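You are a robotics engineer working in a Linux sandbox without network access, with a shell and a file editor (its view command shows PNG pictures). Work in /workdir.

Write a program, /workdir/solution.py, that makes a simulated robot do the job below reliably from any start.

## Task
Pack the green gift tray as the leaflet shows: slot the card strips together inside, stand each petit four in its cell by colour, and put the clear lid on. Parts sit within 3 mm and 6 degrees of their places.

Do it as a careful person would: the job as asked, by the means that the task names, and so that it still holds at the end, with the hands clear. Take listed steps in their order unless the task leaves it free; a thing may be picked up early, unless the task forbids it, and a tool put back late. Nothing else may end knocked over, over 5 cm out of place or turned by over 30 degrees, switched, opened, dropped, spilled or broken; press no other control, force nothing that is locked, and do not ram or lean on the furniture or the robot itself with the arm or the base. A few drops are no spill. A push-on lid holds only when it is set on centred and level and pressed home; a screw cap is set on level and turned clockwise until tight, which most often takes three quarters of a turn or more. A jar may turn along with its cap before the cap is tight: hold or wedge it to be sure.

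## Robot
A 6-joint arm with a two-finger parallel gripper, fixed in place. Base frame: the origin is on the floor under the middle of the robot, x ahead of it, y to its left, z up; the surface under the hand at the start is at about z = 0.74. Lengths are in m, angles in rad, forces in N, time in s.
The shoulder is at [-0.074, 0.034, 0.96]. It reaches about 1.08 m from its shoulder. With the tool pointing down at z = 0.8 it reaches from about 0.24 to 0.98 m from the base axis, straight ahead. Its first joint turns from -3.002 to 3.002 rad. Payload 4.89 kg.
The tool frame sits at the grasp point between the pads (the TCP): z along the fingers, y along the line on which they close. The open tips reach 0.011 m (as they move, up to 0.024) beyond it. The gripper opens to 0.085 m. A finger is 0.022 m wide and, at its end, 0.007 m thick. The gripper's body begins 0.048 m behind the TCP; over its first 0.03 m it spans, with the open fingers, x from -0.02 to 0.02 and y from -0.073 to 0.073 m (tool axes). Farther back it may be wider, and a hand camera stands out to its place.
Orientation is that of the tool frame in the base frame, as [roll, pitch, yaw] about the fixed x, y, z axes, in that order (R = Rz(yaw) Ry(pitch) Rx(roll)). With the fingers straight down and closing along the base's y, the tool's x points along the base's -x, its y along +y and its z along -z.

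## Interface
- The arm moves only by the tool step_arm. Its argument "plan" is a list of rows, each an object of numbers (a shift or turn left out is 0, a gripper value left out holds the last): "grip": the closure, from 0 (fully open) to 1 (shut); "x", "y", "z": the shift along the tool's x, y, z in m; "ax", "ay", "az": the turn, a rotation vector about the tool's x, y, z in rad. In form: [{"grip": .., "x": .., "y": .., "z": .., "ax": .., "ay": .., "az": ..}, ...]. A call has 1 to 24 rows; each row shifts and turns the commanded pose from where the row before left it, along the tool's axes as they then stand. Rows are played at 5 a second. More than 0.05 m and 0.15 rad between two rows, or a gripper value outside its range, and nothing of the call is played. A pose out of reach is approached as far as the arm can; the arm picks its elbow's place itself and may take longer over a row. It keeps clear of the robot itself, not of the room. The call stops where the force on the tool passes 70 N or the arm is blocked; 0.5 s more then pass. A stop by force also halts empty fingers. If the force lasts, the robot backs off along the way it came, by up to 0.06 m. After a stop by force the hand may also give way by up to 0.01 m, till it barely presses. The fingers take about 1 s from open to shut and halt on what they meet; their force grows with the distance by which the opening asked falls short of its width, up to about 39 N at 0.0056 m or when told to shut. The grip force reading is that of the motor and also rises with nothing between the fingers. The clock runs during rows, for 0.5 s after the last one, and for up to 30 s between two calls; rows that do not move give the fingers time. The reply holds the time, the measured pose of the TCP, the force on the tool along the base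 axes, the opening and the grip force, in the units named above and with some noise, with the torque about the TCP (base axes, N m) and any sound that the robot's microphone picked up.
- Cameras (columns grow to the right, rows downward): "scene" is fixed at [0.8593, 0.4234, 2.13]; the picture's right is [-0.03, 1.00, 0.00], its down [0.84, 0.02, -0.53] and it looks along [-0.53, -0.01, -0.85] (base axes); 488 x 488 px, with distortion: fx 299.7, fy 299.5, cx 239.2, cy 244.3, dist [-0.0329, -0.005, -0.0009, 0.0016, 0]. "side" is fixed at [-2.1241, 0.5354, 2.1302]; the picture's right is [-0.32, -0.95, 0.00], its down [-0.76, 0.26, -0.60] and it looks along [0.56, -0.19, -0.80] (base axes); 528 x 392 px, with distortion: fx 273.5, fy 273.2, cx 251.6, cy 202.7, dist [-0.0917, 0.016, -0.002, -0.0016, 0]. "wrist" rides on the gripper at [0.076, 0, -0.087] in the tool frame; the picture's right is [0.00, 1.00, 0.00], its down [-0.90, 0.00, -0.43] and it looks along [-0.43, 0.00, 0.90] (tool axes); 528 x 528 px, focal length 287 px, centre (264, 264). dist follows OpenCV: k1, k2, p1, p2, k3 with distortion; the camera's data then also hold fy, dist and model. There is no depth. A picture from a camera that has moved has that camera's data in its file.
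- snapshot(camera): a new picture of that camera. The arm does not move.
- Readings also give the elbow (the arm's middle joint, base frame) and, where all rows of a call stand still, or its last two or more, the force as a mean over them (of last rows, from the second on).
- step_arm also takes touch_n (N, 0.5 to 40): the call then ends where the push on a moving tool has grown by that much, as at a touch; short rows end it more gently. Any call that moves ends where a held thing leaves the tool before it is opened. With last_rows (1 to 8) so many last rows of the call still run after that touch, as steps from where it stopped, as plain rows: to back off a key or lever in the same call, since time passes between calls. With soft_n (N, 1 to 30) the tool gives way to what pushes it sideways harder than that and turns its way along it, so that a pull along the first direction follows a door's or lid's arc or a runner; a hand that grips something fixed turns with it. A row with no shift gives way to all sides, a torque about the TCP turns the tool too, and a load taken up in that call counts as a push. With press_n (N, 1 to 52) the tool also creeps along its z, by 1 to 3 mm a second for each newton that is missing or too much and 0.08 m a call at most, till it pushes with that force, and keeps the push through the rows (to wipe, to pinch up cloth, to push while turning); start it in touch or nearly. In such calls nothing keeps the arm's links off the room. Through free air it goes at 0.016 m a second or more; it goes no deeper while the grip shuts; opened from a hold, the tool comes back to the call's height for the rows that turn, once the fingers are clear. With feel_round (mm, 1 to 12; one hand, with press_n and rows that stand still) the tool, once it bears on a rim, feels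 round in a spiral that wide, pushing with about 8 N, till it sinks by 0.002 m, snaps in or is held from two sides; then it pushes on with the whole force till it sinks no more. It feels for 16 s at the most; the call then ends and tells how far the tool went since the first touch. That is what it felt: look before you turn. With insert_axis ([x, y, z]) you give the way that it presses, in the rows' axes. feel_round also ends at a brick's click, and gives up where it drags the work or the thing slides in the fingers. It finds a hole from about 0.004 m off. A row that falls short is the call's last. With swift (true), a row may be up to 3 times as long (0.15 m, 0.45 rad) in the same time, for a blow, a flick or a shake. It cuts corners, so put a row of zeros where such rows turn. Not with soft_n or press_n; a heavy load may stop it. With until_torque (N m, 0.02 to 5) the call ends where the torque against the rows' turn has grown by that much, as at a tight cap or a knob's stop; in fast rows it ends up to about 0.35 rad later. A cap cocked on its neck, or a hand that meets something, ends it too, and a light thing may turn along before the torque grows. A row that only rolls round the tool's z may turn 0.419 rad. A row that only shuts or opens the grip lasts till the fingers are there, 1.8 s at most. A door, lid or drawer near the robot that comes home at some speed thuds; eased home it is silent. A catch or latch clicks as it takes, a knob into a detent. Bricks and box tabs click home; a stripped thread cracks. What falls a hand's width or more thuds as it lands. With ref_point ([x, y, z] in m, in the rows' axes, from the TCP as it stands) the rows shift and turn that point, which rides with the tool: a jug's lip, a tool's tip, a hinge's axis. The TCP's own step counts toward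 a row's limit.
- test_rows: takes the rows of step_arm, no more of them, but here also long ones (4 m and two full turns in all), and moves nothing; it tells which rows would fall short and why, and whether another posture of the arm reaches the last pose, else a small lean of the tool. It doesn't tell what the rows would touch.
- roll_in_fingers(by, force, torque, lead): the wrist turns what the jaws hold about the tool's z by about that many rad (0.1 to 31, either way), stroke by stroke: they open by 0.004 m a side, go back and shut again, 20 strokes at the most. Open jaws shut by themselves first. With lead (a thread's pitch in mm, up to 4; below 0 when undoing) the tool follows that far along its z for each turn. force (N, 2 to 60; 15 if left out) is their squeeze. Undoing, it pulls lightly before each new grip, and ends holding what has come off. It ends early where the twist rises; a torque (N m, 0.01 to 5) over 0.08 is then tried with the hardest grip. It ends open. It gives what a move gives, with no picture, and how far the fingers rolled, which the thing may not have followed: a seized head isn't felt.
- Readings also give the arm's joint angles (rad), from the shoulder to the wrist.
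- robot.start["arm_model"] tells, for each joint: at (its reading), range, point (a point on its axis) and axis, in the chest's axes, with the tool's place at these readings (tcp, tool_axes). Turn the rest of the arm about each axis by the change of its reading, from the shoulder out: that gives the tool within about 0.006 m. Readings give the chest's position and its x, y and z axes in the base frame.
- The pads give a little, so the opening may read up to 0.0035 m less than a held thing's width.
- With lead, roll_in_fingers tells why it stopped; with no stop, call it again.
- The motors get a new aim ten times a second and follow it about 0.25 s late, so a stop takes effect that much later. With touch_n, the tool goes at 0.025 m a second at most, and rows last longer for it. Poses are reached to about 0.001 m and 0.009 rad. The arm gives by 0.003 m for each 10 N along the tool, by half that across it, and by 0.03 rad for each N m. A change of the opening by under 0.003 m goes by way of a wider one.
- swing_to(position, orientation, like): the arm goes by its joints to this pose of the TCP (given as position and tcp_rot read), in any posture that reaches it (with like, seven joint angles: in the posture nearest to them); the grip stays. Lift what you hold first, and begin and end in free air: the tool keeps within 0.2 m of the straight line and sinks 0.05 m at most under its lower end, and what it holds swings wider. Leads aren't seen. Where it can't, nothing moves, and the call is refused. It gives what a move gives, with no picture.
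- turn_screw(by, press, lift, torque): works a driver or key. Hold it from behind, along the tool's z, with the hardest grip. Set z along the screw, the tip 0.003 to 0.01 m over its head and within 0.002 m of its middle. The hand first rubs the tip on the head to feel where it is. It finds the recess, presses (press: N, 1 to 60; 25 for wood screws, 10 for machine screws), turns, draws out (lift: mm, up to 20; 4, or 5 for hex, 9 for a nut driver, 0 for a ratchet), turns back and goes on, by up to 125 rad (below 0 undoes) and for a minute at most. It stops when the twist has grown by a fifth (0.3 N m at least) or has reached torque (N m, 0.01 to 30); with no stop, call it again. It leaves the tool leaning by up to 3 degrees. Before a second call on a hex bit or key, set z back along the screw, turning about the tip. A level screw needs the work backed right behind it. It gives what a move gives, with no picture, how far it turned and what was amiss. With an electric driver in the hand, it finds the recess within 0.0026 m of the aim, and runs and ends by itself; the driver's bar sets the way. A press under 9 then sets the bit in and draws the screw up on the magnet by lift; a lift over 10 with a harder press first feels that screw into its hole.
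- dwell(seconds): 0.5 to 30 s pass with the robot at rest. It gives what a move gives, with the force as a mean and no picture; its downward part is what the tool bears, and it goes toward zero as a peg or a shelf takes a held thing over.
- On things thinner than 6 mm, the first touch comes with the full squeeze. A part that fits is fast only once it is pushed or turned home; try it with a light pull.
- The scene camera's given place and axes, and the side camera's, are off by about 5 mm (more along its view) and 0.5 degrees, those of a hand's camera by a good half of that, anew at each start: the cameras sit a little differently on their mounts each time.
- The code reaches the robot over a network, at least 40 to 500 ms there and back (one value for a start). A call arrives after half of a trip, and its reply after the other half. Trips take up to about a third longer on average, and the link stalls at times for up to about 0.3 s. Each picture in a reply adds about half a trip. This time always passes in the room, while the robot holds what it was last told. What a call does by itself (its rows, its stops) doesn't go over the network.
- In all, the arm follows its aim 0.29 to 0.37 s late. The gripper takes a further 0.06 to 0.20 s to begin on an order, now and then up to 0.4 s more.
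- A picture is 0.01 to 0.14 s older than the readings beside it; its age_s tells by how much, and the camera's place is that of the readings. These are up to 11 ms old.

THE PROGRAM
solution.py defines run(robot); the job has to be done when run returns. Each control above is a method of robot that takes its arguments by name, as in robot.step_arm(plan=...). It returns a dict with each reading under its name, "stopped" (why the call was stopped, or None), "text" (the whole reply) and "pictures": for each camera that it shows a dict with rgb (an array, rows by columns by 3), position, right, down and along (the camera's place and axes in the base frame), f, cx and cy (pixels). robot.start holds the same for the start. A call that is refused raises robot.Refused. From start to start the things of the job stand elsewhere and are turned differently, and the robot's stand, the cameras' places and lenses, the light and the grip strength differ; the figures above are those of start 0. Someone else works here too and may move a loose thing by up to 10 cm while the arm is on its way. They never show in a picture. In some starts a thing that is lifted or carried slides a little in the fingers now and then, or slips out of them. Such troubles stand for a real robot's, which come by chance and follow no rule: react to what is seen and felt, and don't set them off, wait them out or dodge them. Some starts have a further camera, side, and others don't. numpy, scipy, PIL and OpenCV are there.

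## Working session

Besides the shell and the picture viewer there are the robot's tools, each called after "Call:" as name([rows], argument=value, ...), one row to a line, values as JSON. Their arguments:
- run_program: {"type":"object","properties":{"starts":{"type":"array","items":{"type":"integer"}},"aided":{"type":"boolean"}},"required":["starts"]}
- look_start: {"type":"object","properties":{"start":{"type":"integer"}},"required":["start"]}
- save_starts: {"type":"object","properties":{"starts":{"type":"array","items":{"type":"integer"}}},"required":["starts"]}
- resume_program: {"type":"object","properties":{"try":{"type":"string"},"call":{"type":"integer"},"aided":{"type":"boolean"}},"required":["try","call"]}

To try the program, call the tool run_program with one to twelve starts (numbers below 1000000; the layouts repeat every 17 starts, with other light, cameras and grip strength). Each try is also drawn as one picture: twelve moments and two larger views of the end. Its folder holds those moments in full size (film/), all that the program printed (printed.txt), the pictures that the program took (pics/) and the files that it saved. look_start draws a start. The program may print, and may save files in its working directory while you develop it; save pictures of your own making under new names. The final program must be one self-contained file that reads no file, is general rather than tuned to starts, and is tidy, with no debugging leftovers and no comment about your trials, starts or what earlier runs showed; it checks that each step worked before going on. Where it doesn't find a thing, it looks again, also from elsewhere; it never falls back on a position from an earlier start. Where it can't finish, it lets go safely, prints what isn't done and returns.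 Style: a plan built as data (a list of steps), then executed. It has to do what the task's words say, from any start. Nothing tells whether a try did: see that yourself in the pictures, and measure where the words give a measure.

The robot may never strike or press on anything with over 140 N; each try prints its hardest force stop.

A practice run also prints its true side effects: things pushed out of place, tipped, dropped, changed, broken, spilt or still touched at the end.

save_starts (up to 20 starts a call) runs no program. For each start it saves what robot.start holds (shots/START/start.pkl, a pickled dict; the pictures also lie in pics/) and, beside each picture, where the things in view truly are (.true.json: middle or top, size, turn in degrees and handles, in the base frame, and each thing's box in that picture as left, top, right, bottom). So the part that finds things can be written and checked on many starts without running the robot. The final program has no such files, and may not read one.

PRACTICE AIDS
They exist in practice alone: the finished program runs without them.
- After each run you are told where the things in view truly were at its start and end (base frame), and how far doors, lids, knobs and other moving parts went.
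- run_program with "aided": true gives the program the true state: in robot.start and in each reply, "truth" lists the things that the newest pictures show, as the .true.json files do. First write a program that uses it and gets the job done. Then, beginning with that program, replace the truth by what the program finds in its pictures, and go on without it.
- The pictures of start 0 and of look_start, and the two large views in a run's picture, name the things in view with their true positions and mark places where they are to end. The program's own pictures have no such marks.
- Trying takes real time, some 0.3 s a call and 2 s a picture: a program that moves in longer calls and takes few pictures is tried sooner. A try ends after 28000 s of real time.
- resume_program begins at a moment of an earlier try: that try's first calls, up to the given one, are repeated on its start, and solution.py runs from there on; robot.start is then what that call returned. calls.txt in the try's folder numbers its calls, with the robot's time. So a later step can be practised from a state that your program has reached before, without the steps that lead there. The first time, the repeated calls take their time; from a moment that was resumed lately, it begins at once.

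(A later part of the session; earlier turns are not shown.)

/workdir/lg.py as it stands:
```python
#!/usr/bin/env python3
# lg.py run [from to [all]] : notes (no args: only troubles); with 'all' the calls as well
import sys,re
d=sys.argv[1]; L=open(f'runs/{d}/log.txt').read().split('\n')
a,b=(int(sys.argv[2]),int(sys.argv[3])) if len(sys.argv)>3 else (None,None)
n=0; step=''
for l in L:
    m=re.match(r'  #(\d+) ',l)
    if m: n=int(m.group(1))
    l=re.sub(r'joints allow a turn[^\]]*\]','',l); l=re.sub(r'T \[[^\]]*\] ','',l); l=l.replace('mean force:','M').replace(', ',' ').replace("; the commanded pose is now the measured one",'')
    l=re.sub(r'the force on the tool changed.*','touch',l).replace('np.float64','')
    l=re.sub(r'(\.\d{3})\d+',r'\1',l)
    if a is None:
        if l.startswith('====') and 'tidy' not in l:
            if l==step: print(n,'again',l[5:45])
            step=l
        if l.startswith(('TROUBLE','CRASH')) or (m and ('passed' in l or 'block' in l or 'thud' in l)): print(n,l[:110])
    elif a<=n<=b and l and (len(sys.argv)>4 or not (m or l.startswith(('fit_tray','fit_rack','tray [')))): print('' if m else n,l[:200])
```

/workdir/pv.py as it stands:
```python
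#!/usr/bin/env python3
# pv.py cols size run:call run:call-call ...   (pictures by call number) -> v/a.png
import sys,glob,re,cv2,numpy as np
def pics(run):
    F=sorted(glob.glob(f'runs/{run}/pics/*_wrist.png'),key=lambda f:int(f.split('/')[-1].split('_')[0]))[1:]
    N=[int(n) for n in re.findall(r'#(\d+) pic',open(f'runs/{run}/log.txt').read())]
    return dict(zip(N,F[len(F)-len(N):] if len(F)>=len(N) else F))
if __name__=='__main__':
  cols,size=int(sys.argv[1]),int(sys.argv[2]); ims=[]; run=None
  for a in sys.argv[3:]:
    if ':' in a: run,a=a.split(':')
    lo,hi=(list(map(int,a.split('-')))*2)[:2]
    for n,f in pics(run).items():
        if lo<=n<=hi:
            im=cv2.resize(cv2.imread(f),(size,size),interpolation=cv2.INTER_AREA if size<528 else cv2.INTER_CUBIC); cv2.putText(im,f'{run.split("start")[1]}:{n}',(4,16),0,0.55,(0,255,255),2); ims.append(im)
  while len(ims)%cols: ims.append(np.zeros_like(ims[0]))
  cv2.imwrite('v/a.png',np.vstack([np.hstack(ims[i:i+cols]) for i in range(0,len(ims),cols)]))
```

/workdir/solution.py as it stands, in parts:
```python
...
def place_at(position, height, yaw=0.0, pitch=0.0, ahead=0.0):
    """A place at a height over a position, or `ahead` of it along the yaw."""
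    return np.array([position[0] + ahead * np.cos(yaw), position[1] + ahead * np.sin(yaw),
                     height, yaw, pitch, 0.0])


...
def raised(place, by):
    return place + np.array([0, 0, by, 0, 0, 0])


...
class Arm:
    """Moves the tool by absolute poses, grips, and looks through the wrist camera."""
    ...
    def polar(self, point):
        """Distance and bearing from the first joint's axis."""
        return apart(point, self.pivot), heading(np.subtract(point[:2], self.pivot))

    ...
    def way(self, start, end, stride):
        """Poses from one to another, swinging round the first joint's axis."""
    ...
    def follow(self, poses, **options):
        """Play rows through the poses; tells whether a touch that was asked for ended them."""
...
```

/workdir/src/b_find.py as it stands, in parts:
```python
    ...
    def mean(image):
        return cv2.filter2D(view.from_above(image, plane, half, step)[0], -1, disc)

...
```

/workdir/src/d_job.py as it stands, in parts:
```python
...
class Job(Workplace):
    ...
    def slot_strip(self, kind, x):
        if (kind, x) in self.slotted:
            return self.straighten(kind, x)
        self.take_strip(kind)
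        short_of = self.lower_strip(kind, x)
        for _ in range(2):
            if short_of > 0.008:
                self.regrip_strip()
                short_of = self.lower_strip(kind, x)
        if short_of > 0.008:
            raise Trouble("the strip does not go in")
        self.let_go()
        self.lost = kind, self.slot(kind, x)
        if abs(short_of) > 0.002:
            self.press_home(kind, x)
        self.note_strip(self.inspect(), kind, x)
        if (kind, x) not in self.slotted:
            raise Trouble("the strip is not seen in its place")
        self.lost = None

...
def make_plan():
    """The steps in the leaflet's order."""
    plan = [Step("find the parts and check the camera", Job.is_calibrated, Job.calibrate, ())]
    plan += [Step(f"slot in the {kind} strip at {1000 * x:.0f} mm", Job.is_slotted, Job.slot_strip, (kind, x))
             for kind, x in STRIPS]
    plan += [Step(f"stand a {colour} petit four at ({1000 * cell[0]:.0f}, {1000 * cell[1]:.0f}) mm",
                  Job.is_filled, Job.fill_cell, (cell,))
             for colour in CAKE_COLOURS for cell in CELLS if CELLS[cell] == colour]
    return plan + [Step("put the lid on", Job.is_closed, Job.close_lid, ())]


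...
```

View /workdir/v/a.png

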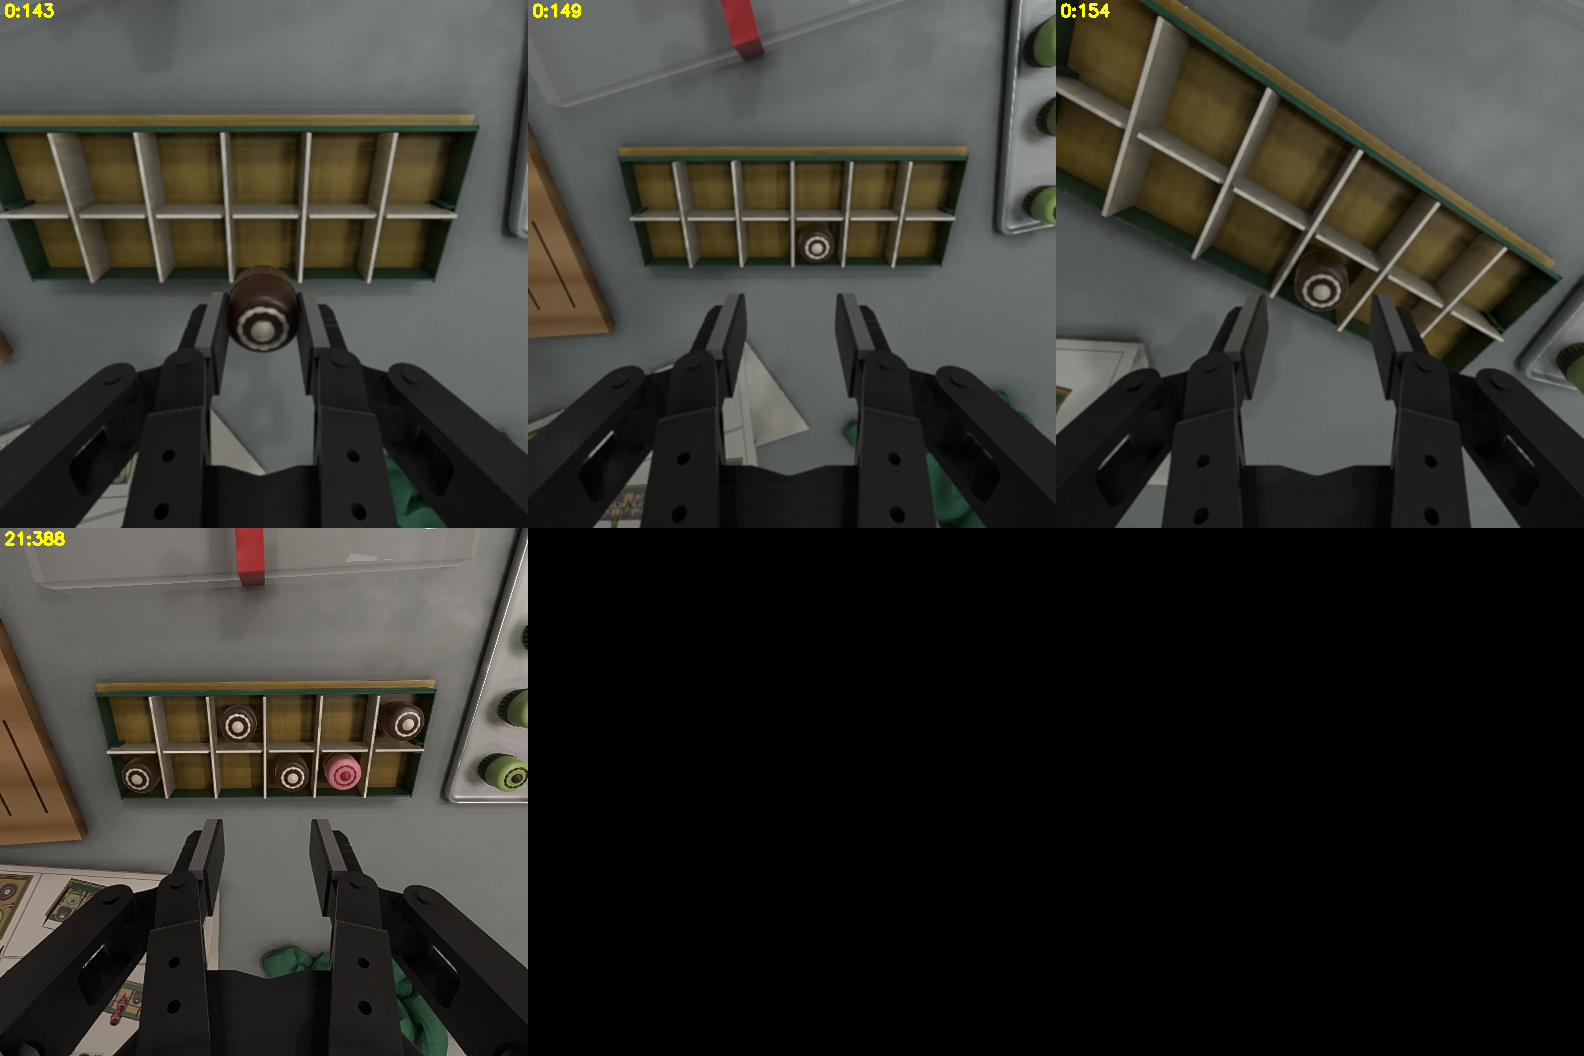

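```bash
cd /workdir; sed -n 140,180p dev/src_v1/d_job.py; grep -v '^  #' runs/010_start0/log.txt | sed -n 60,100p | cut -c1-140
```

```text
        log('single', mm(fit_ring([high], colour, ring)), mm(fit_ring([low], colour, ring)))  #DBG
        ring = fit_ring([high, low], colour, ring)
        log('ring', mm(ring))  #DBG
        if ring is None:
            raise Trouble("the petit four is not clearly seen")
        foot = ring - [0, 0, RING_HEIGHT]
        foot[2] = TABLE if foot[2] < TABLE + 0.0022 else TABLE + 0.004  #DBG
        depth = TEST_DEPTH[round(x / CELL + 2.5)]  #DBG
        reach = tip_reach(CAKE_WIDTH)
        grasp = pose_at(foot, foot[2] + depth + reach * np.cos(pitch), yaw, pitch, -reach * np.sin(pitch))
        arm.move(raised(grasp, 0.02), exact=True)
        if arm.feel(grasp[2], 2, 0.005):
            raise Trouble("the fingers met something")
        arm.grip(CAKE_WIDTH - 0.004)
        log('depth', depth, 'width', arm.opening)  #DBG
        held = to_local(np.r_[arm.pose[:4]], ring)
        self.cakes = [cake for cake in self.cakes if apart(cake[1], ring) > 0.02]
        arm.move(raised(grasp, 0.02), 0.005)
        cell = to_base(self.tray, [x, y, FLOOR])
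        arm.travel(pose_at(cell, 0.87, self.tray[3] + QUARTER, pitch, -held[0]), 0.03)
        view = arm.look()
        self.see_tray(view)
        here = np.r_[view.tcp, arm.pose[3]]
        seen = fit_ring([view], colour, to_base(here, held))
        log('held', mm(held), mm(None if seen is None else to_local(here, seen)))  #DBG
        if seen is not None:
            held = to_local(here, seen)
        cell = to_base(self.tray, [x, y, FLOOR])
        yaw = self.tray[3] + QUARTER
        goal = pose_at(cell - to_base(np.r_[0, 0, 0, yaw], held), 0.81, yaw, pitch)
        arm.travel(goal, 0.02, exact=True)
        touched = arm.feel(TABLE + FLOOR + STRIP_HEIGHT + 0.001 + reach * np.cos(pitch) + 0.011 * np.sin(pitch), 2, 0.004)
        view = arm.look()  #DBG
        seen = fit_ring([view], colour, to_base(np.r_[view.tcp, arm.pose[3]], held))  #DBG
        log('release', touched, mm(None if seen is None else to_local(self.tray, seen) - [x, y, 0]))  #DBG
        arm.grip(0.04)
        arm.move(np.r_[arm.aim[:2], 0.87, arm.aim[3:]], 0.015)
        view = arm.look()
        self.see_tray(view)
        seen = fit_ring([view], colour, cell + [0, 0, RING_HEIGHT])
        log('RESULT', colour, depth, mm(None if seen is None else to_local(self.tray, seen) - [x, y, 0]))  #DBG
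gripped green [-0.1, 0.5, -1.8] 0.0325 38.7
INHAND [-0.2, -0.7, 1.3] 0.0325
INHAND [-0.1, -0.7, 1.1] 0.0325
down -0.2
```

```bash
cd /workdir; grep -n TEST_DEPTH dev/src_v1/* | head -2; for r in runs/00[89]* runs/00[2-5]*; do grep -h -E "^(RESULT|release|depth)" $r/log.txt | tr '\n' '|' | cut -c1-1200; echo " <- $r"; done; cat shots/0/pics/000_wrist.true.json 2>/dev/null | head -c 900; ls shots/0 shots/0/*
```

```text
dev/src_v1/d_job.py:147:        depth = TEST_DEPTH[round(x / CELL + 2.5)]  #DBG
dev/src_v1/z_dev.py:3:TEST_DEPTH = [0.020, 0.022, 0.024, 0.026, 0.023, 0.025]
 <- runs/008_start14
depth 0.024 width 0.0311|release False [0.4, -0.2, 39.1]|RESULT brown 0.024 [0.5, 0.2, 35.8]|depth 0.025 width 0.0311|depth 0.025 width 0.0311|release False [-0.2, -0.5, 37.7]|RESULT brown 0.025 [-0.5, -0.3, 36.2]|depth 0.022 width 0.032|release True None|RESULT pink 0.022 None|depth 0.023 width 0.0312|depth 0.023 width 0.0315|release False [-0.0, -0.3, 39.3]|RESULT pink 0.023 [-0.1, -0.3, 34.2]|depth 0.022 width 0.0322|release False [-0.3, -0.4, 39.2]|RESULT pink 0.022 [-0.3, -0.1, 34.3]|depth 0.02 width 0.0321|release True None|RESULT green 0.02 None|depth 0.026 width 0.0316|release False [-0.7, 0.1, 37.6]|RESULT green 0.026 [-0.8, 0.5, 34.5]|depth 0.024 width 0.032|release False [-1.6, 0.6, 40.0]|RESULT green 0.024 [-1.6, 1.0, 34.2]|depth 0.025 width 0.0319|release False [-1.0, -0.0, 37.5]|RESULT green 0.025 [-1.0, 0.1, 34.3]|
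 <- runs/009_start4
depth 0.022 width 0.0318|release False [-0.1, 1.4, 38.0]|RESULT pink 0.022 [-0.4, 1.7, 33.4]|depth 0.023 width 0.032|release False [-0.3, -0.2, 37.7]|RESULT pink 0.023 [-0.7, 0.4, 33.4]|depth 0.022 width 0.0322|release False [-0.1, -0.3, 41.1]|RESULT pink 0.022 [-0.2, 0.1, 33.6]|depth 0.023 width 0.0321|release False [-0.7, 0.8, 41.8]|RESULT pink 0.023 [-0.9, 0.9, 33.5]|depth 0.02 width 0.0323|release False [0.2, 1.3, 41.2]|RESULT green 0.02 [-0.1, 1.5, 35.7]|depth 0.026 width 0.0321|release False [0.3, -1.2, 36.1]|RESULT green 0.026 [0.1, -0.9, 33.6]|depth 0.024 width 0.0321|release False [-0.0, 0.1, 37.7]|RESULT green 0.024 [-0.1, 0.6, 35.3]|depth 0.025 width 0.0322|release False [-0.6, 0.6, 37.4]|RESULT green 0.025 [-0.6, 0.6, 33.6]|
 <- runs/009_start9
 <- runs/002_start1
 <- runs/003_start15
 <- runs/004_start15
 <- runs/005_start15
{"time_s": 0.0, "things": [{"name": "green gift tray", "centre": [0.364, 0.574, 0.752], "size": [0.306, 0.114, 0.024], "yaw": -58.0, "tilt": 0, "foot_top_z": [0.74, 0.764], "box": [156, 308, 351, 434]}, {"name": "long card strip", "centre": [0.556, 0.255, 0.759], "size": [0.287, 0.002, 0.026], "yaw": 36.0, "tilt": 0, "foot_top_z": [0.746, 0.772], "box": [123, 477, 141, 499]}, {"name": "short card strip", "centre": [0.425, 0.314, 0.759], "size": [0.095, 0.002, 0.026], "yaw": 36.0, "tilt": 0, "foot_top_z": [0.746, 0.772]}, {"name": "short card strip", "centre": [0.538, 0.397, 0.759], "size": [0.095, 0.002, 0.026], "yaw": 36.0, "tilt": 0, "foot_top_z": [0.746, 0.772], "box": [134, 434, 176, 471]}, {"name": "short card strip", "centre": [0.562, 0.365, 0.759], "size": [0.095, 0.002, 0.026], "yaw": 36.0, "tilt": 0, "foot_top_z": [0.746, 0.772], "box": [119, 443, 161, 478]}, {"name": "brown choshots/0/start.pkl

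shots/0:
pics
start.pkl

shots/0/pics:
000_scene.json
000_scene.png
000_scene.true.json
000_side.json
000_side.png
000_side.true.json
000_wrist.json
000_wrist.png
000_wrist.true.jsongrep: runs/008_start14/log.txt: No such file or directory
grep: runs/002_start1/log.txt: No such file or directory
grep: runs/003_start15/log.txt: No such file or directory
grep: runs/004_start15/log.txt: No such file or directory
grep: runs/005_start15/log.txt: No such file or directory
```

```bash
cd /workdir; ./lg.py 011_start21 229 300 | cut -c1-230;  ./lg.py 011_start21 530 544 | cut -c1-250; ./lg.py 011_start26 181 195 | cut -c1-230; ./lg.py 011_start26 269 283 | cut -c1-250
```

```text
229 lower 0.0 drop 11.5
233 inspect [1.3 0.1 0.6 -7.5 0.3 -1.7] {(2 1): ('b' [-0.9 -0.3]) (5 1): ('b' [-1.5 -0.2]) (0 0): None (1 0): None}
233 ==== stand a brown petit four at (-120 -24) mm
235 rack [554.3 337.4 867.5] 
242 locate brown [266.5 646.9 760.0] [0.0 0.0 0.0] up [0.0 0.0 1.0] 0.0
242 TROUBLE what has fallen is not clearly seen
242 ==== tidy
242 ==== stand a brown petit four at (-120 -24) mm
247 ring brown [-35.6 837.9 770.9] 1.0
251 take brown [-35.6 837.9 780.0 1684.4 0.0 0.0] 0.044 left 0.0
255 tray None
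259 tray None
263 tray None
267 tray None
269 TROUBLE the tray is not clearly seen
269 ==== tidy
272 set_down -0.2
274 ==== stand a brown petit four at (-120 -24) mm
279 ring brown [529.6 293.2 784.9] 1.0
282 take brown [529.6 293.2 794.0 558.1 0.0 0.0] 0.044 left 0.0
287 tray None
292 tray None
296 in hand 1 [0.4 -0.2 -0.6 0.0 -40.8 -0.0] 0.986
296   level [-0.4 -0.2 0.4 -0.0 -0.0 -0.0] 0.958
299 lower 0.0 drop 11.8
530 lower 0.0 drop 10.8
534 inspect [0.9 -10.9 -1.9 -5.2 2.1 -2.3] {(1 1): ('p' [-0.4 0.4]) (2 1): ('b' [-0.8 -0.3]) (4 1): ('p' [-0.4 -0.9]) (5 1): ('b' [-1.3 -0.1]) (0 0): ('b' [-0.6 1.4]) (1 0): None (3 0): ('b' [-0.5 0.6])}
534 ==== stand a pink petit four at (-72 -24) mm
536 rack [554.5 337.7 867.6] 
543 locate brown [301.1 613.4 760.0] [0.0 0.0 0.0] up [0.0 0.0 1.0] 0.0
543 TROUBLE what has fallen is not clearly seen
543 ==== tidy
543 ==== stand a pink petit four at (-72 -24) mm
181 lower 0.0 drop 9.1
185 inspect [-1.8 -4.2 -4.2 -2.5 -0.5 -3.7] {(2 1): ('b' [-1.4 0.5]) (5 1): ('b' [0.5 1.0]) (0 0): None (1 0): None}
185 ==== stand a brown petit four at (-120 -24) mm
187 rack [601.5 184.7 665.3] 
194 locate brown [335.4 515.4 760.0] [0.0 0.0 0.0] up [0.0 0.0 1.0] 0.0
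194 TROUBLE what has fallen is not clearly seen
194 ==== tidy
194 ==== stand a brown petit four at (-120 -24) mm
269 lower 0.0 drop 10.4
273 inspect [-3.1 -2.7 -6.1 -3.6 -0.1 -6.1] {(1 1): ('p' [-0.2 1.0]) (2 1): ('b' [-1.3 0.9]) (4 1): ('p' [-0.1 0.7]) (5 1): ('b' [0.7 1.3]) (0 0): ('b' [-1.1 1.2]) (1 0): None (3 0): ('b' [-0.1 0.7])}
273 ==== stand a pink petit four at (-72 -24) mm
275 rack [601.5 184.8 665.3] 
282 locate brown [364.7 477.3 760.0] [0.0 0.0 0.0] up [0.0 0.0 1.0] 0.0
282 TROUBLE what has fallen is not clearly seen
282 ==== tidy
282 ==== stand a pink petit four at (-72 -24) mm
```

```bash
cd /workdir; ./pv.py 4 400 011_start21:233-270
```

```text
(no output)
```

View /workdir/v/a.png

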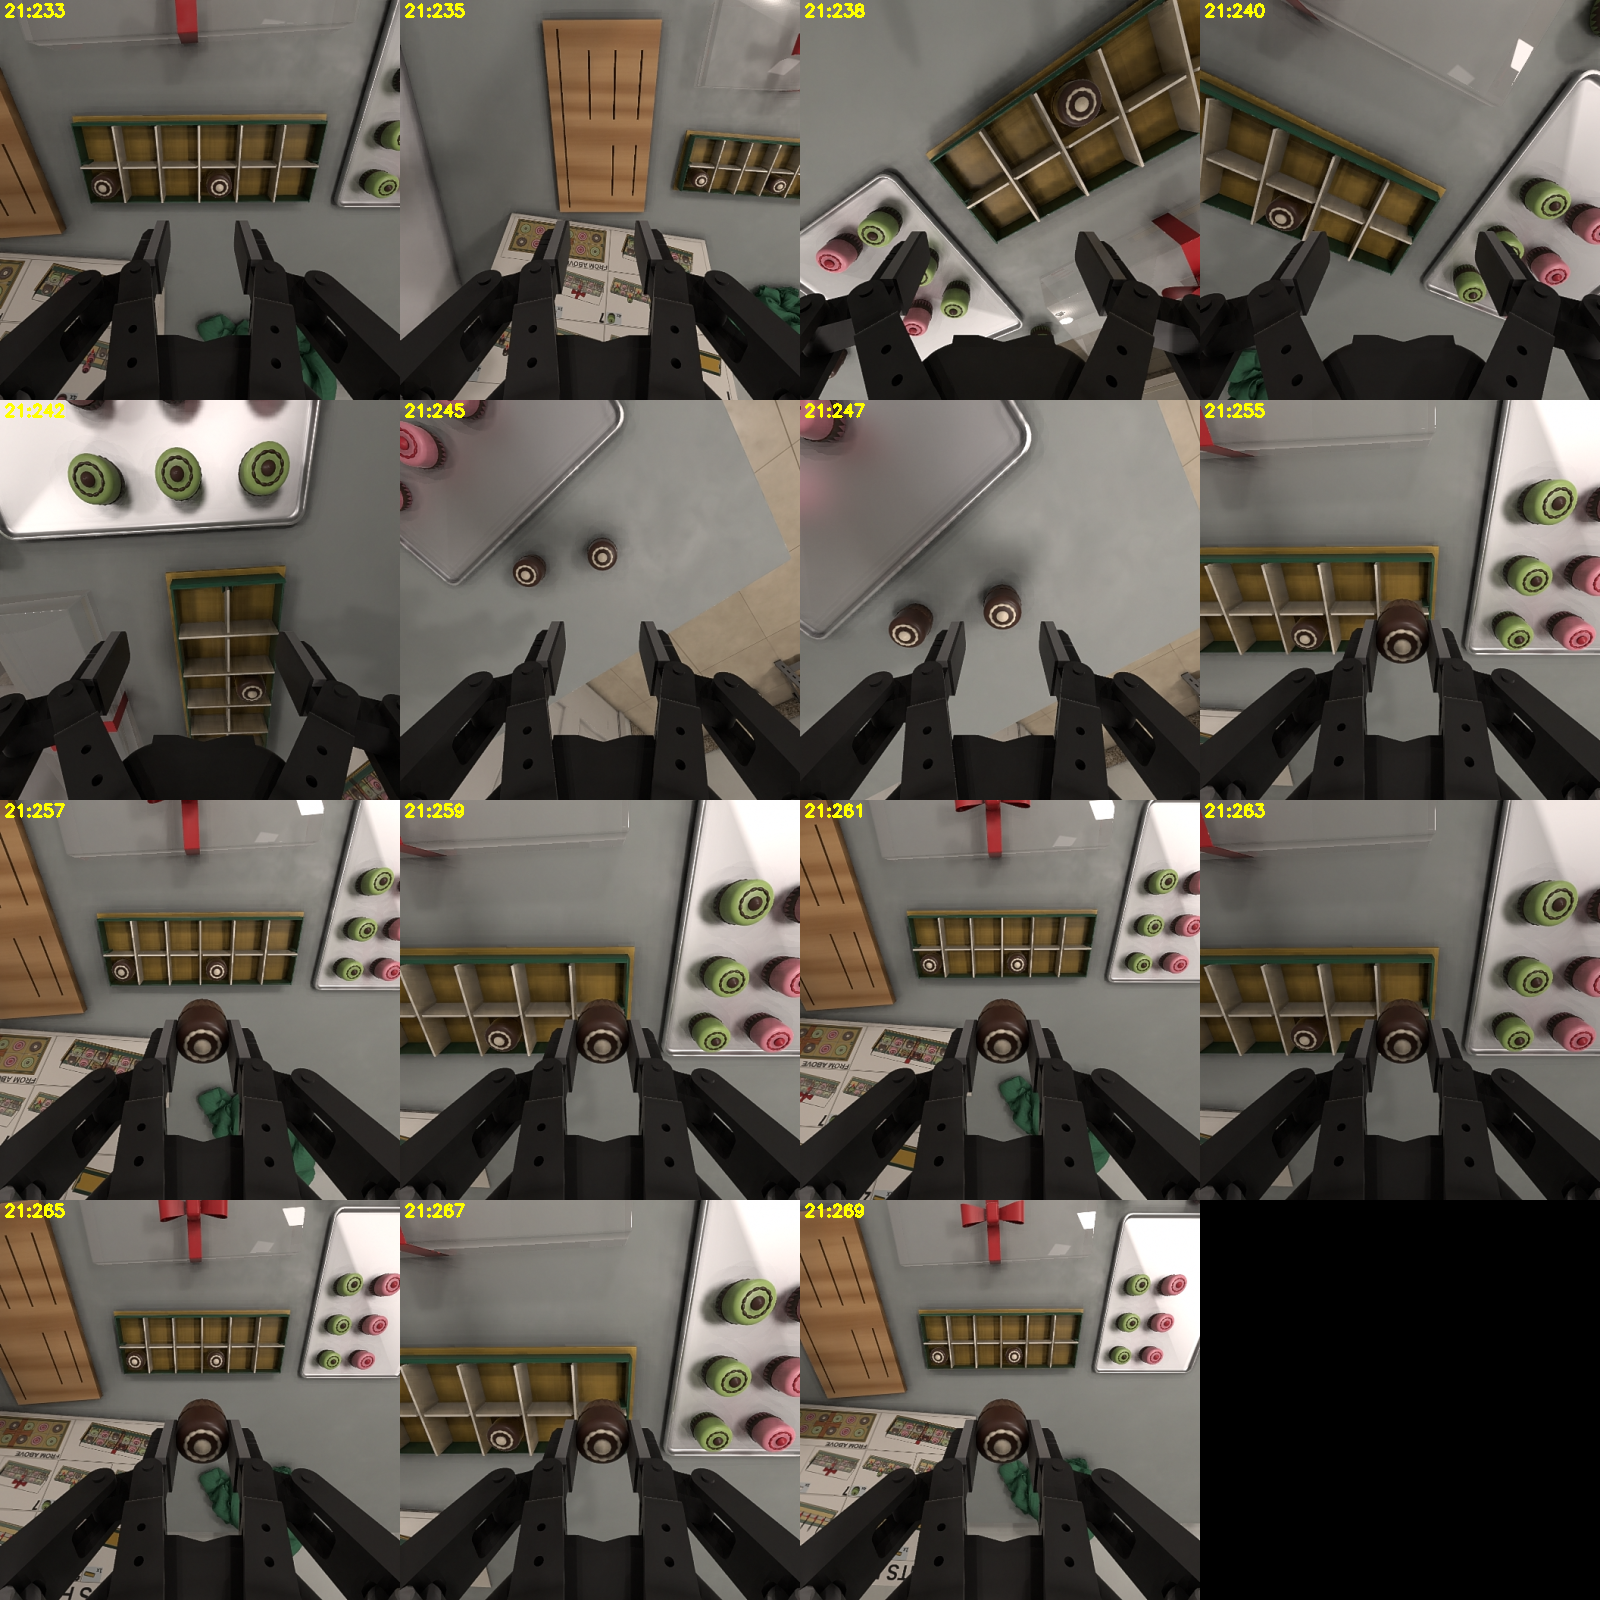

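```bash
cd /workdir; for s in 0 18 21 26; do echo "== $s"; grep -E "^  #" runs/011_start$s/log.txt | grep -i -E "slip|left the|leave|lost|thud|out of the" | cut -c1-260 | head -3;  grep -E "^(short_of|set_down|press_home|==== slot|lid)" runs/011_start$s/log.txt | sed 's/==== slot in the//; s/strip at//; s/short_of//' | tr '\n' '|' | cut -c1-900; echo; done
```

```text
== 0
 long  0 mm| 0.3| short  -96 mm| -0.4| short  -48 mm| 0.1| short  0 mm| -0.2| short  48 mm| 0.0| short  96 mm| -0.0|lid [239.0, 446.0, 783.4, -785.4, 0.0, 0.0] [238.9, 444.9, 783.4, -771.9, 0.0, -0.0]|lid in hand [-0.2, -0.2, -0.5, 4.4, 0.0, -0.0]|lid  17.7|lid in hand [-0.0, 0.0, 0.0, -2.0, 0.0, 0.0]|lid  -0.4|lid end [-0.5, 0.1, -0.8, -5.3, -0.0, 3.2]|

== 18
 long  0 mm| 20.8|set_down 9.0| -0.2| short  -96 mm| 17.4|set_down -0.2| 17.0|set_down -0.6| 17.8|set_down 2.6| short  -96 mm|set_down 0.8| short  -96 mm| short  -96 mm| short  -96 mm| short  -96 mm| short  -96 mm| short  -96 mm|

== 21
  #775 t1563.1 n3  [437.5, 479.7, 802.7] [-3.136, 0.006, -1.544] F [0.2, 0.5, 1.1] T [0.02, 0.03, -0.04] w 0.0 24.9 mean force: [-0.98, -0.41, 7.32] stopped in row 2: the held thing left the tool; the commanded pose is now the measured one
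 long  0 mm| 12.2|set_down 0.0| 11.5|set_down -0.1| 0.1| short  -96 mm| 18.4|set_down 0.1| -3.0|press_home -0.2| short  -48 mm| 0.0| short  0 mm| 17.0|set_down 0.1| -0.1| short  48 mm| -0.3| short  96 mm| -0.1|set_down -0.2| short  -96 mm| short  -96 mm| short  -48 mm| short  -96 mm| short  96 mm|lid [251.0, 443.0, 783.4, -733.0, 0.0, 0.0] [249.0, 442.6, 783.4, -743.1, 0.0, -0.0]|lid in hand [0.1, -0.2, -0.4, -0.2, -0.0, -0.0]|lid  -0.5|lid end [-1.0, -0.5, -0.6, -0.3, 0.0, -1.2]|

== 26
  #364 t675.8 n3  [455.2, 366.4, 802.8] [-3.136, 0.007, -1.869] F [-1.9, -1.3, 1.2] T [-0.03, -0.02, 0.0] w 0.0002 25.8 mean force: [-0.14, 0.24, 7.21] stopped in row 2: the held thing left the tool; the commanded pose is now the measured one
 long  0 mm| -3.0|press_home -0.3| short  -96 mm| -0.1| short  -48 mm| -0.1| short  0 mm| -0.0| short  48 mm| 17.8|set_down -0.4| -0.3| short  96 mm| -0.3| short  48 mm| short  96 mm|lid [299.0, 320.0, 783.4, -733.0, 0.0, 0.0] [299.0, 320.5, 783.4, -719.2, 0.0, 0.0]|lid in hand [0.5, -0.2, 0.1, -4.3, -0.0, 0.0]|lid  19.5|lid in hand [0.0, -0.0, -0.0, 0.6, 0.0, -0.0]|lid  0.1|lid end [-0.5, 0.3, 0.1, 3.7, 0.0, 3.3]|
```

```bash
cd /workdir; ./lg.py 011_start18 28 72 all | cut -c1-150
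```

```text
   #28 pic
28 fit_end 13.4 0.5
   #29 t60.0 n3  [672.3 268.4 863.1] [-3.14 -0.002 -2.358] F [-0.3 -1.0 0.1] w 0.014 0.0 M [-0.07 -0.05 -0.1]
   #30 t61.7 n4  [673.1 268.6 810.8] [-3.14 -0.002 -2.358] F [0.3 0.1 0.5] w 0.014 0.0 M [0.3 0.06 -0.27]
   #31 t63.2 n3  [673.1 265.3 808.7] [-3.14 -0.002 -2.358] F [0.5 0.0 -0.3] w 0.014 0.0 M [-0.13 -0.07 0.08]
   #32 t65.3 n6 {'touch_n': 2.5} [672.9 264.3 780.3] [-3.14 -0.002 -2.358] F [0.4 0.3 -1.2] w 0.014 0.0 
32 take long [673.5 266.3 780.5 787.4 0.0 0.0] 0.014 left 0.0
   #33 t67.0 n3  [672.9 264.3 780.3] [-3.14 -0.002 -2.358] F [0.3 1.1 -0.5] w 0.002 27.4 M [-0.25 0.09 0.07]
   #34 t69.2 n7  [671.6 264.1 800.7] [-3.14 -0.002 -2.358] F [0.3 -0.2 -0.2] w 0.002 27.1 M [0.02 -0.2 -0.09]
   #35 t74.1 n20  [491.4 630.1 853.3] [-3.141 -0.003 2.29] F [-0.3 -0.5 0.2] w 0.002 27.3 M [-0.54 0.45 -0.05]
   #36 pic
36 fit_tray 0.75 24 81
36 tray [0.1 -0.0 0.0]
36 fit_end 9.9 1.2
   #37 t76.3 n5  [492.0 632.8 810.8] [3.14 -0.003 2.29] F [-0.4 1.0 0.0] w 0.002 27.1 M [-0.07 -0.12 -0.01]
   #38 t77.8 n3  [492.0 633.5 810.7] [-3.141 -0.003 2.29] F [-0.6 0.5 0.0] w 0.002 27.1 M [0.16 -0.31 0.02]
   #39 t80.4 n18 {'touch_n': 5} [492.0 633.4 799.1] [3.14 0.0 2.292] F [0.6 0.0 -0.1] w 0.002 27.3 stopped in row 10: touch
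39 short_of 20.8
   #40 t86.1 n24  [720.5 213.4 795.9] [3.142 -0.003 -2.361] F [-0.1 -0.7 -0.2] w 0.002 27.1 
   #41 t87.4 n2  [720.2 213.4 795.8] [3.142 -0.003 -2.361] F [-0.1 -0.1 -1.1] w 0.002 27.5 M [0.12 0.14 -0.04]
   #42 t88.9 n3  [720.6 212.4 794.4] [3.14 0.006 -2.36] F [0.5 0.0 1.0] w 0.002 27.0 M [0.11 0.51 0.9]
   #43 t91.2 n17 {'touch_n': 2} [720.7 213.1 783.3] [3.142 0.004 -2.361] F [-1.3 -0.5 1.0] w 0.002 26.6 stopped in row 8: touch
43 set_down 9.0
   #44 t93.3 n3  [720.6 213.1 783.2] [3.137 -0.003 -2.362] F [0.7 1.1 0.9] w 0.006 0.0 M [0.15 0.0 0.19]
   #45 t95.0 n4  [722.9 214.8 774.7] [3.14 0.004 -2.362] F [0.7 0.0 0.4] w 0.006 0.1 M [-0.08 0.39 0.18]
   #46 t96.9 n3  [722.9 214.8 774.7] [3.14 0.004 -2.362] F [-0.7 -0.1 0.2] w 0.001 27.4 M [0.07 0.06 -0.2]
   #47 t102.4 n23  [491.2 630.9 853.9] [3.14 0.004 2.294] F [-1.0 -0.1 0.1] w 0.001 27.1 M [-0.53 0.52 -0.17]
   #48 pic
48 fit_tray 0.75 24 81
48 tray [-0.1 0.1 -0.1]
48 fit_end 9.7 -1.9
   #49 t104.6 n5  [493.7 631.3 812.2] [3.139 0.003 2.284] F [-0.2 0.7 -0.2] w 0.001 26.9 M [-0.13 0.06 -0.15]
   #50 t106.0 n3  [493.6 631.4 810.1] [3.14 0.004 2.293] F [0.8 0.4 -0.7] w 0.001 27.1 M [-0.06 0.15 -0.04]
   #51 t110.5 n18 {'touch_n': 5} [494.1 630.6 778.5] [3.14 0.004 2.293] F [-0.1 0.1 0.5] w 0.001 27.3 stopped in row 18: touch
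51 short_of -0.2
   #52 t112.2 n3  [494.1 630.6 778.5] [3.14 0.002 2.293] F [1.0 -0.7 0.2] w 0.012 0.0 M [0.04 0.22 0.28]
   #53 t114.5 n7  [493.4 632.5 818.9] [3.14 0.002 2.293] F [0.0 -0.7 0.2] w 0.012 0.0 M [-0.09 0.21 0.23]
   #54 t118.8 n17  [524.1 597.9 930.8] [3.138 0.002 -2.416] F [0.6 0.2 0.2] w 0.012 0.1 M [0.07 -0.33 -0.13]
   #55 pic
55 fit_tray 0.96 87 160
55 tray [-0.0 -0.7 3.4]
55 inspect [] {(0 0): None}
55   line long [0.0 -1.0]
55 ==== slot in the short strip at -96 mm
   #56 t122.0 n10  [677.6 357.0 1050.7] [-3.14 0.0 -2.355] F [0.3 -0.3 0.1] w 0.012 0.0 M [-0.02 -0.52 0.12]
   #57 pic
57 fit_rack 1.0
57 rack [660.1 343.7 784.0] sssss
   #58 t125.2 n8  [587.4 357.2 860.6] [-3.141 -0.002 -2.363] F [-0.9 -0.6 -0.9] w 0.012 0.1 M [0.01 0.07 -0.61]
   #59 pic
59 fit_end 19.9 -0.1
   #60 t127.0 n3  [587.4 357.1 860.7] [-3.141 -0.002 -2.363] F [0.8 0.5 0.3] w 0.013 0.1 M [-0.23 -0.06 -0.21]
   #61 t128.7 n4  [588.3 356.9 809.5] [3.142 -0.002 -2.354] F [0.1 0.1 0.7] w 0.013 0.1 M [0.06 0.11 -0.16]
   #62 t130.2 n3  [586.1 356.3 809.5] [3.142 -0.002 -2.354] F [0.1 0.2 -0.1] w 0.013 0.0 M [0.01 0.0 0.1]
   #63 t132.2 n6 {'touch_n': 2.5} [585.5 356.2 780.4] [3.142 -0.002 -2.354] F [0.6 0.5 0.1] w 0.013 0.1 
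63 take short [586.8 356.2 780.5 787.3 0.0 0.0] 0.014 left 0.0
   #64 t134.1 n3  [585.6 356.1 780.5] [-3.14 -0.002 -2.354] F [0.5 -0.9 0.2] w 0.001 26.9 M [0.41 -0.26 -0.05]
   #65 t136.4 n7  [585.4 355.9 799.9] [3.142 -0.002 -2.354] F [0.1 0.0 0.8] w 0.001 26.3 M [-0.08 0.05 0.18]
   #66 t140.9 n18  [476.6 685.4 854.9] [3.138 0.0 -2.416] F [0.3 -0.7 -0.7] w 0.001 26.8 M [-0.42 0.52 0.29]
   #67 pic
67 fit_tray 0.83 24 117
67 tray [0.1 0.1 -0.8]
67 fit_end 21.5 0.1
   #68 t143.1 n5  [477.7 685.8 810.1] [3.138 -0.002 -2.417] F [-0.4 0.9 0.7] w 0.001 26.4 M [0.34 0.28 -0.42]
   #69 t146.1 n18 {'touch_n': 5} [477.7 686.1 795.9] [3.138 0.0 -2.417] F [0.2 -0.4 -1.5] w 0.001 26.5 stopped in row 11: touch
69 short_of 17.4
   #70 t151.7 n24  [773.8 265.4 795.4] [3.14 -0.006 -2.356] F [0.1 0.7 0.0] w 0.001 26.2 
   #71 t153.0 n2  [773.7 265.4 795.5] [3.138 -0.006 -2.356] F [0.4 0.3 0.4] w 0.001 26.7 M [0.06 0.02 0.13]
   #72 t156.2 n17 {'touch_n': 2} [772.7 266.8 774.3] [3.138 -0.006 -2.356] F [0.3 -0.2 0.7] w 0.001 26.6 stopped in row 13: touch
72 set_down -0.2
```

```bash
cd /workdir; sed -n 28,34p runs/011_start18/calls.txt | cut -c1-300; grep -E "^  #(39|43) " runs/011_start18/log.txt | cut -c1-500; python3 -c "
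import pickle;d=pickle.load(open('runs/011_start18/start.pkl','rb'));print(d.keys());print(d['arm_model']);print(d['text'])"
```

```text
28 57.5 s snapshot
29 60.0 s step_arm
30 61.7 s step_arm
31 63.2 s step_arm
32 65.3 s step_arm
33 67.0 s step_arm
34 69.2 s step_arm
  #39 t80.4 n18 {'touch_n': 5} [492.0, 633.4, 799.1] [3.14, 0.0, 2.292] F [0.6, 0.0, -0.1] T [-0.06, -0.05, 0.05] w 0.002 27.3 stopped in row 10: the force on the tool changed by as much as was asked; the commanded pose now lies on the row's line, as far along as the tool got
  #43 t91.2 n17 {'touch_n': 2} [720.7, 213.1, 783.3] [3.142, 0.004, -2.361] F [-1.3, -0.5, 1.0] T [0.1, -0.09, -0.02] w 0.002 26.6 stopped in row 8: the force on the tool changed by as much as was asked; the commanded pose now lies on the row's line, as far along as the tool got
dict_keys(['stopped', 'text', 'clock', 'position', 'tcp_rot', 'force', 'torque', 'gripper_width', 'grasp_force', 'joint angles', 'elbow', 'chest position', 'chest axes', 'arm_model'])
{'at': [0.90984, 0.25813, 0.0, 1.61478, 1.87309, 1.57132, 0.90967], 'range': [[-2.96706, 2.96706], [-1.65806, 1.95477], [0.0, 0.0], [0.03491, 2.86234], [-1.15192, 4.76475], [-2.96706, 2.96706], [-3.05433, 3.05433]], 'point': [[0.06, 0.0, 0.0], [-0.0489, 0.0847, 0.0], [-0.0489, 0.0847, 0.0], [0.1211, 0.09, 0.4109], [0.3508, 0.3854, 0.2943], [0.2505, 0.4634, 0.2943], [0.312, 0.5423, 0.1943]], 'axis': [[0.0, 0.0, 1.0], [-0.7894, 0.6138, 0.0], [0.0, 0.0, 0.0], [-0.7894, 0.6138, 0.0], [0.7894, -0.6138, 0.0], [-0.6138, -0.7894, -0.0002], [0.0005, -0.0001, -1.0]], 'slides': [False, False, False, False, False, False, False], 'tcp': [0.312, 0.5423, 0.0523], 'tool_axes': [[-1.0, -0.0003, -0.0005], [-0.0003, 1.0, -0.0001], [0.0005, -0.0001, -1.0]]}
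clock: 0.0
position: [0.3118, 0.5423, 1.0121]
tcp_rot: [3.142, 0.0, -3.141]
force: [0.7, 0.6, -0.3]
torque: [0.0, 0.01, 0.03]
gripper_width: 0.0853
grasp_force: 0.2
joint angles: [0.909, 0.258, 0.0, 1.614, 1.873, 1.571, 0.909]
elbow: [0.1208, 0.0903, 1.3724]
chest position: [-0.0002, -0.0001, 0.96]
chest axes: [[1.0, 0.0, 0.0], [0.0, 1.0, 0.0], [0.0, 0.0, 1.0]]
```

```bash
cd /workdir; cat > dev/x_arm.py <<'E'


def run(robot):
    arm = Arm(robot); rng = np.random.default_rng(1); out = []
    def note(tag, goal):
        e = arm.pose - goal; b = arm.polar(goal)[1]
        out.append((tag, e[0]*np.cos(b)+e[1]*np.sin(b), -e[0]*np.sin(b)+e[1]*np.cos(b), *e[2:]))
    def go(goal, stride, rest, **k):
        arm.follow(arm.way(arm.aim, goal, stride) + [goal] * rest, **k)
    for k in range(14):
        b = rng.uniform(0.7, 1.2); r = rng.uniform(0.6, 0.76)
        far = place_at(arm.pivot, 0.92, b + (-1)**k * 0.4, ahead=r + rng.uniform(-.1, .05))
        go(far, 0.04, 1)
        g = place_at(arm.pivot, 0.95, b, ahead=r); g[3] += rng.choice([0, -1.57]) + rng.uniform(-.3, .3)
        go(g, 0.03, 2); note('travel', g)
        go(g, 0.03, 2); note('rest', g)
        g = raised(g, -0.043); go(g, 0.02, 2); note('down43', g)
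        go(g, 0.03, 2); note('rest2', g)
        aim = g
        for i in range(3 if k % 2 else 0):
            aim = aim - (arm.pose - g); go(aim, 0.02, 2); note('corr%d' % i, g)
        for i in range(3):
            g = raised(g, -0.01); aim = raised(aim, -0.01); go(aim, 0.002, 0, touch_n=5); note('feel%d%s' % (i, 'c' * (k % 2)), g)
    import pickle; pickle.dump(out, open('out.pkl', 'wb'))
E
cat src/[a-c]_*.py src/z_dev.py dev/x_arm.py > solution.py
```

```text
(no output)
```

Call:
run_program(starts=[18], aided=true)

```text
start 18: the program ran to its end; ended at 271 s after 133 calls; force stops 0; side effects: none; picture: runs/012_start18/film.png
truly, at the start (base frame, m): green gift tray middle [0.523, 0.598, 0.752], turned -49.0 degrees; long card strip middle [0.706, 0.298, 0.759], turned 45.0 degrees; short card strip middle [0.568, 0.337, 0.759], turned 45.0 degrees; short card strip middle [0.596, 0.309, 0.759], turned 45.0 degrees; short card strip middle [0.624, 0.281, 0.759], turned 45.0 degrees; short card strip middle [0.667, 0.436, 0.759], turned 45.0 degrees; short card strip middle [0.695, 0.408, 0.759], turned 45.0 degrees; brown chocolate petit four middle [0.074, 0.787, 0.757], turned 41.0 degrees; pink raspberry petit four middle [0.094, 0.674, 0.757], turned -118.0 degrees; green pistachio petit four middle [0.176, 0.563, 0.757], turned -84.0 degrees; brown chocolate petit four middle [0.18, 0.77, 0.761], turned -68.0 degrees; pink raspberry petit four middle [0.231, 0.696, 0.761], turned 171.0 degrees; green pistachio petit four middle [0.299, 0.669, 0.761], turned 77.0 degrees; green pistachio petit four middle [0.322, 0.718, 0.761], turned -45.0 degrees; pink raspberry petit four middle [0.279, 0.76, 0.761], turned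 -45.0 degrees; brown chocolate petit four middle [0.239, 0.817, 0.761], turned -133.0 degrees
truly, at the end (base frame, m): green gift tray middle [0.523, 0.598, 0.752], turned -49.0 degrees; long card strip middle [0.706, 0.298, 0.759], turned 45.0 degrees; short card strip middle [0.568, 0.337, 0.759], turned 45.0 degrees; short card strip middle [0.596, 0.309, 0.759], turned 45.0 degrees; short card strip middle [0.624, 0.281, 0.759], turned 45.0 degrees; short card strip middle [0.667, 0.436, 0.759], turned 45.0 degrees; short card strip middle [0.695, 0.408, 0.759], turned 45.0 degrees; brown chocolate petit four middle [0.074, 0.787, 0.757], turned 41.0 degrees; pink raspberry petit four middle [0.094, 0.674, 0.757], turned -118.0 degrees; green pistachio petit four middle [0.176, 0.563, 0.757], turned -84.0 degrees; brown chocolate petit four middle [0.18, 0.77, 0.761], turned -68.0 degrees; pink raspberry petit four middle [0.231, 0.696, 0.761], turned 171.0 degrees; green pistachio petit four middle [0.299, 0.669, 0.761], turned 77.0 degrees; green pistachio petit four middle [0.322, 0.718, 0.761], turned -45.0 degrees; pink raspberry petit four middle [0.279, 0.76, 0.761], turned -45.0 degrees; brown chocolate petit four middle [0.239, 0.817, 0.761], turned -133.0 degrees
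```

```bash
cd /workdir; python3 - <<'E'
import pickle,numpy as np
np.set_printoptions(suppress=True,linewidth=200,precision=1)
o=pickle.load(open('runs/012_start18/out.pkl','rb'))
tags=list(dict.fromkeys(t[0] for t in o))
for t in tags:
    a=np.array([x[1:] for x in o if x[0]==t])*1000
    print(t.ljust(8),'mean',a.mean(0),'sd',a.std(0))
for t in ('travel','rest','down43','rest2','feel0','feel1','feel2','corr0','corr1','corr2','feel0c','feel1c'):
    a=np.array([x[1:] for x in o if x[0]==t])*1000
    print(t,'r',a[:,0],'t',a[:,1])
E
```

```text
travel   mean [ 0.3 -0.5 -2.7  0.4  0.  -0.1] sd [1.3 1.4 1.7 1.5 3.1 2. ]
rest     mean [ 0.3 -0.5 -2.7  0.7  0.  -0.2] sd [1.3 1.4 1.7 1.6 3.1 1.7]
down43   mean [ 0.5 -1.1 -3.   0.9  0.4  0.1] sd [1.3 0.9 2.3 1.9 2.6 1.5]
rest2    mean [ 0.5 -1.1 -2.9  0.9  0.3  0.1] sd [1.3 0.9 2.3 1.9 2.7 1.5]
feel0    mean [ 0.5 -0.4 -3.   1.2  1.9  0.3] sd [0.5 0.6 2.2 0.9 1.4 1.7]
feel1    mean [-0.1 -0.4 -3.5  1.2  1.6  0.5] sd [0.6 0.3 2.3 0.9 1.  1.5]
feel2    mean [ 0.3 -0.5 -3.3  1.2  2.1  0.5] sd [0.6 0.3 2.  0.9 1.7 1.5]
corr0    mean [-0.1 -0.2 -0.3 -0.7 -0.9  0.8] sd [0.6 0.8 0.8 2.1 2.4 3.3]
corr1    mean [ 0.1  0.3  0.3  1.5  0.9 -0.8] sd [0.4 0.4 0.2 3.6 2.3 4.1]
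corr2    mean [ 0.1  0.2 -0.1  0.1  0.1  0.8] sd [0.5 0.5 0.3 1.4 1.9 2.7]
feel0c   mean [-0.2  0.5 -0.6  0.4  0.4  1.4] sd [0.8 1.1 0.7 1.5 3.  4.2]
feel1c   mean [-0.2  0.4 -0.7  0.4  0.4  1.1] sd [1.  0.9 0.8 1.5 2.4 4.1]
feel2c   mean [ 0.3  0.5 -1.   0.4  0.1  1.1] sd [1.  1.  0.4 1.5 2.9 4.1]
travel r [ 1.3 -0.   0.9  3.1  1.6 -0.3  0.7 -3.2  0.5 -0.2 -0.1 -0.4  0.8  0.2] t [-0.5  0.  -0.4 -0.6 -1.7  2.4 -1.7  0.8 -4.  -1.3  1.  -0.2 -0.6 -0.2]
rest r [ 1.3 -0.1  0.9  3.1  1.6 -0.2  0.7 -3.3  0.5 -0.2 -0.1 -0.5  0.8  0.2] t [-0.4 -0.  -0.3 -0.8 -1.6  2.2 -1.5  0.7 -3.9 -1.5  1.1 -0.3 -0.4 -0.1]
down43 r [ 1.  -2.   2.2  2.   1.5  1.2  0.7 -2.4  0.6  1.3  0.2  0.2 -0.5  0.5] t [-0.4  0.  -0.3 -1.2 -2.2 -1.5 -0.1 -1.  -2.5 -0.4 -0.5 -2.5 -2.4 -0.6]
rest2 r [ 1.  -2.   2.2  2.1  1.5  1.2  0.7 -2.4  0.6  1.3  0.3  0.3 -0.5  0.5] t [-0.4  0.  -0.1 -1.3 -2.2 -1.5 -0.1 -0.9 -2.5 -0.4 -0.5 -2.6 -2.4 -0.6]
feel0 r [ 0.3  1.5  0.4 -0.4  0.5  0.1  0.8] t [ 0.4  0.3 -1.   0.1 -0.6 -0.7 -1. ]
feel1 r [-0.4  0.2 -0.5  0.9 -1.  -0.4  0.6] t [-0.6 -0.1 -0.6 -0.4  0.2 -0.5 -0.5]
feel2 r [-0.5  0.9 -0.1  0.1 -0.5  1.2  0.7] t [-0.5 -0.4 -0.3 -1.3 -0.1 -0.3 -0.6]
corr0 r [ 0.1 -0.4 -0.2  0.7 -1.2  0.4 -0.3] t [-0.2  0.4  0.4  0.  -0.2  0.5 -1.9]
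corr1 r [ 0.5  0.2 -0.1  0.8 -0.4 -0.3 -0. ] t [ 0.5 -0.2  0.2  0.1  0.1  1.2  0. ]
corr2 r [ 0.7  0.2 -0.1  0.1  0.3 -0.9  0.7] t [-0.4  0.3  0.2  0.8 -0.5  0.4  0.9]
feel0c r [ 1.7 -0.8 -0.9 -0.1 -0.6 -0.6 -0.2] t [-0.4 -0.   0.5 -0.2  0.6 -0.1  3. ]
feel1c r [ 1.6 -1.7 -0.3  0.9 -0.1 -0.7 -0.9] t [-1.2  0.7  0.6  0.1  0.4  0.2  2.2]
```

```bash
cd /workdir; python3 - <<'E'
import pickle,numpy as np
np.set_printoptions(suppress=True,linewidth=200,precision=1)
o=pickle.load(open('runs/012_start18/out.pkl','rb'))
row=[]
for x in o:
    if x[0]=='travel' and row: print(' '.join(row)); row=[]
    if not x[0].startswith('rest'): row.append('%s %.1f'%(x[0][0]+x[0][-1],x[3]*1000))
E
```

```text
tl 0.1 d3 -0.3 f0 0.2 f1 0.1 f2 -0.4
tl -0.8 d3 1.2 c0 -0.9 c1 0.1 c2 -0.2 fc -0.4 fc 0.0 fc -0.9
tl -0.9 d3 -1.3 f0 -1.3 f1 -1.4 f2 -1.2
tl -1.9 d3 0.0 c0 -1.2 c1 0.3 c2 -0.7 fc -1.0 fc -0.5 fc -0.3
tl -1.3 d3 -0.9 f0 -1.4 f1 -2.4 f2 -2.4
tl -2.4 d3 -2.9 c0 -0.6 c1 0.5 c2 0.5 fc 0.0 fc 0.3 fc -0.8
tl -1.1 d3 -3.0 f0 -3.1 f1 -4.0 f2 -3.4
tl -4.8 d3 -3.7 c0 0.1 c1 0.2 c2 0.1 fc 0.3 fc 0.0 fc -1.0
tl -3.4 d3 -3.9 f0 -3.4 f1 -4.3 f2 -3.7
tl -3.1 d3 -4.6 c0 0.7 c1 0.7 c2 -0.3 fc -1.4 fc -1.3 fc -1.7
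tl -5.5 d3 -5.0 f0 -5.2 f1 -4.5 f2 -5.3
tl -3.8 d3 -6.2 c0 1.0 c1 0.0 c2 -0.1 fc -1.8 fc -1.5 fc -1.2
tl -5.0 d3 -6.4 f0 -6.8 f1 -7.7 f2 -6.6
```

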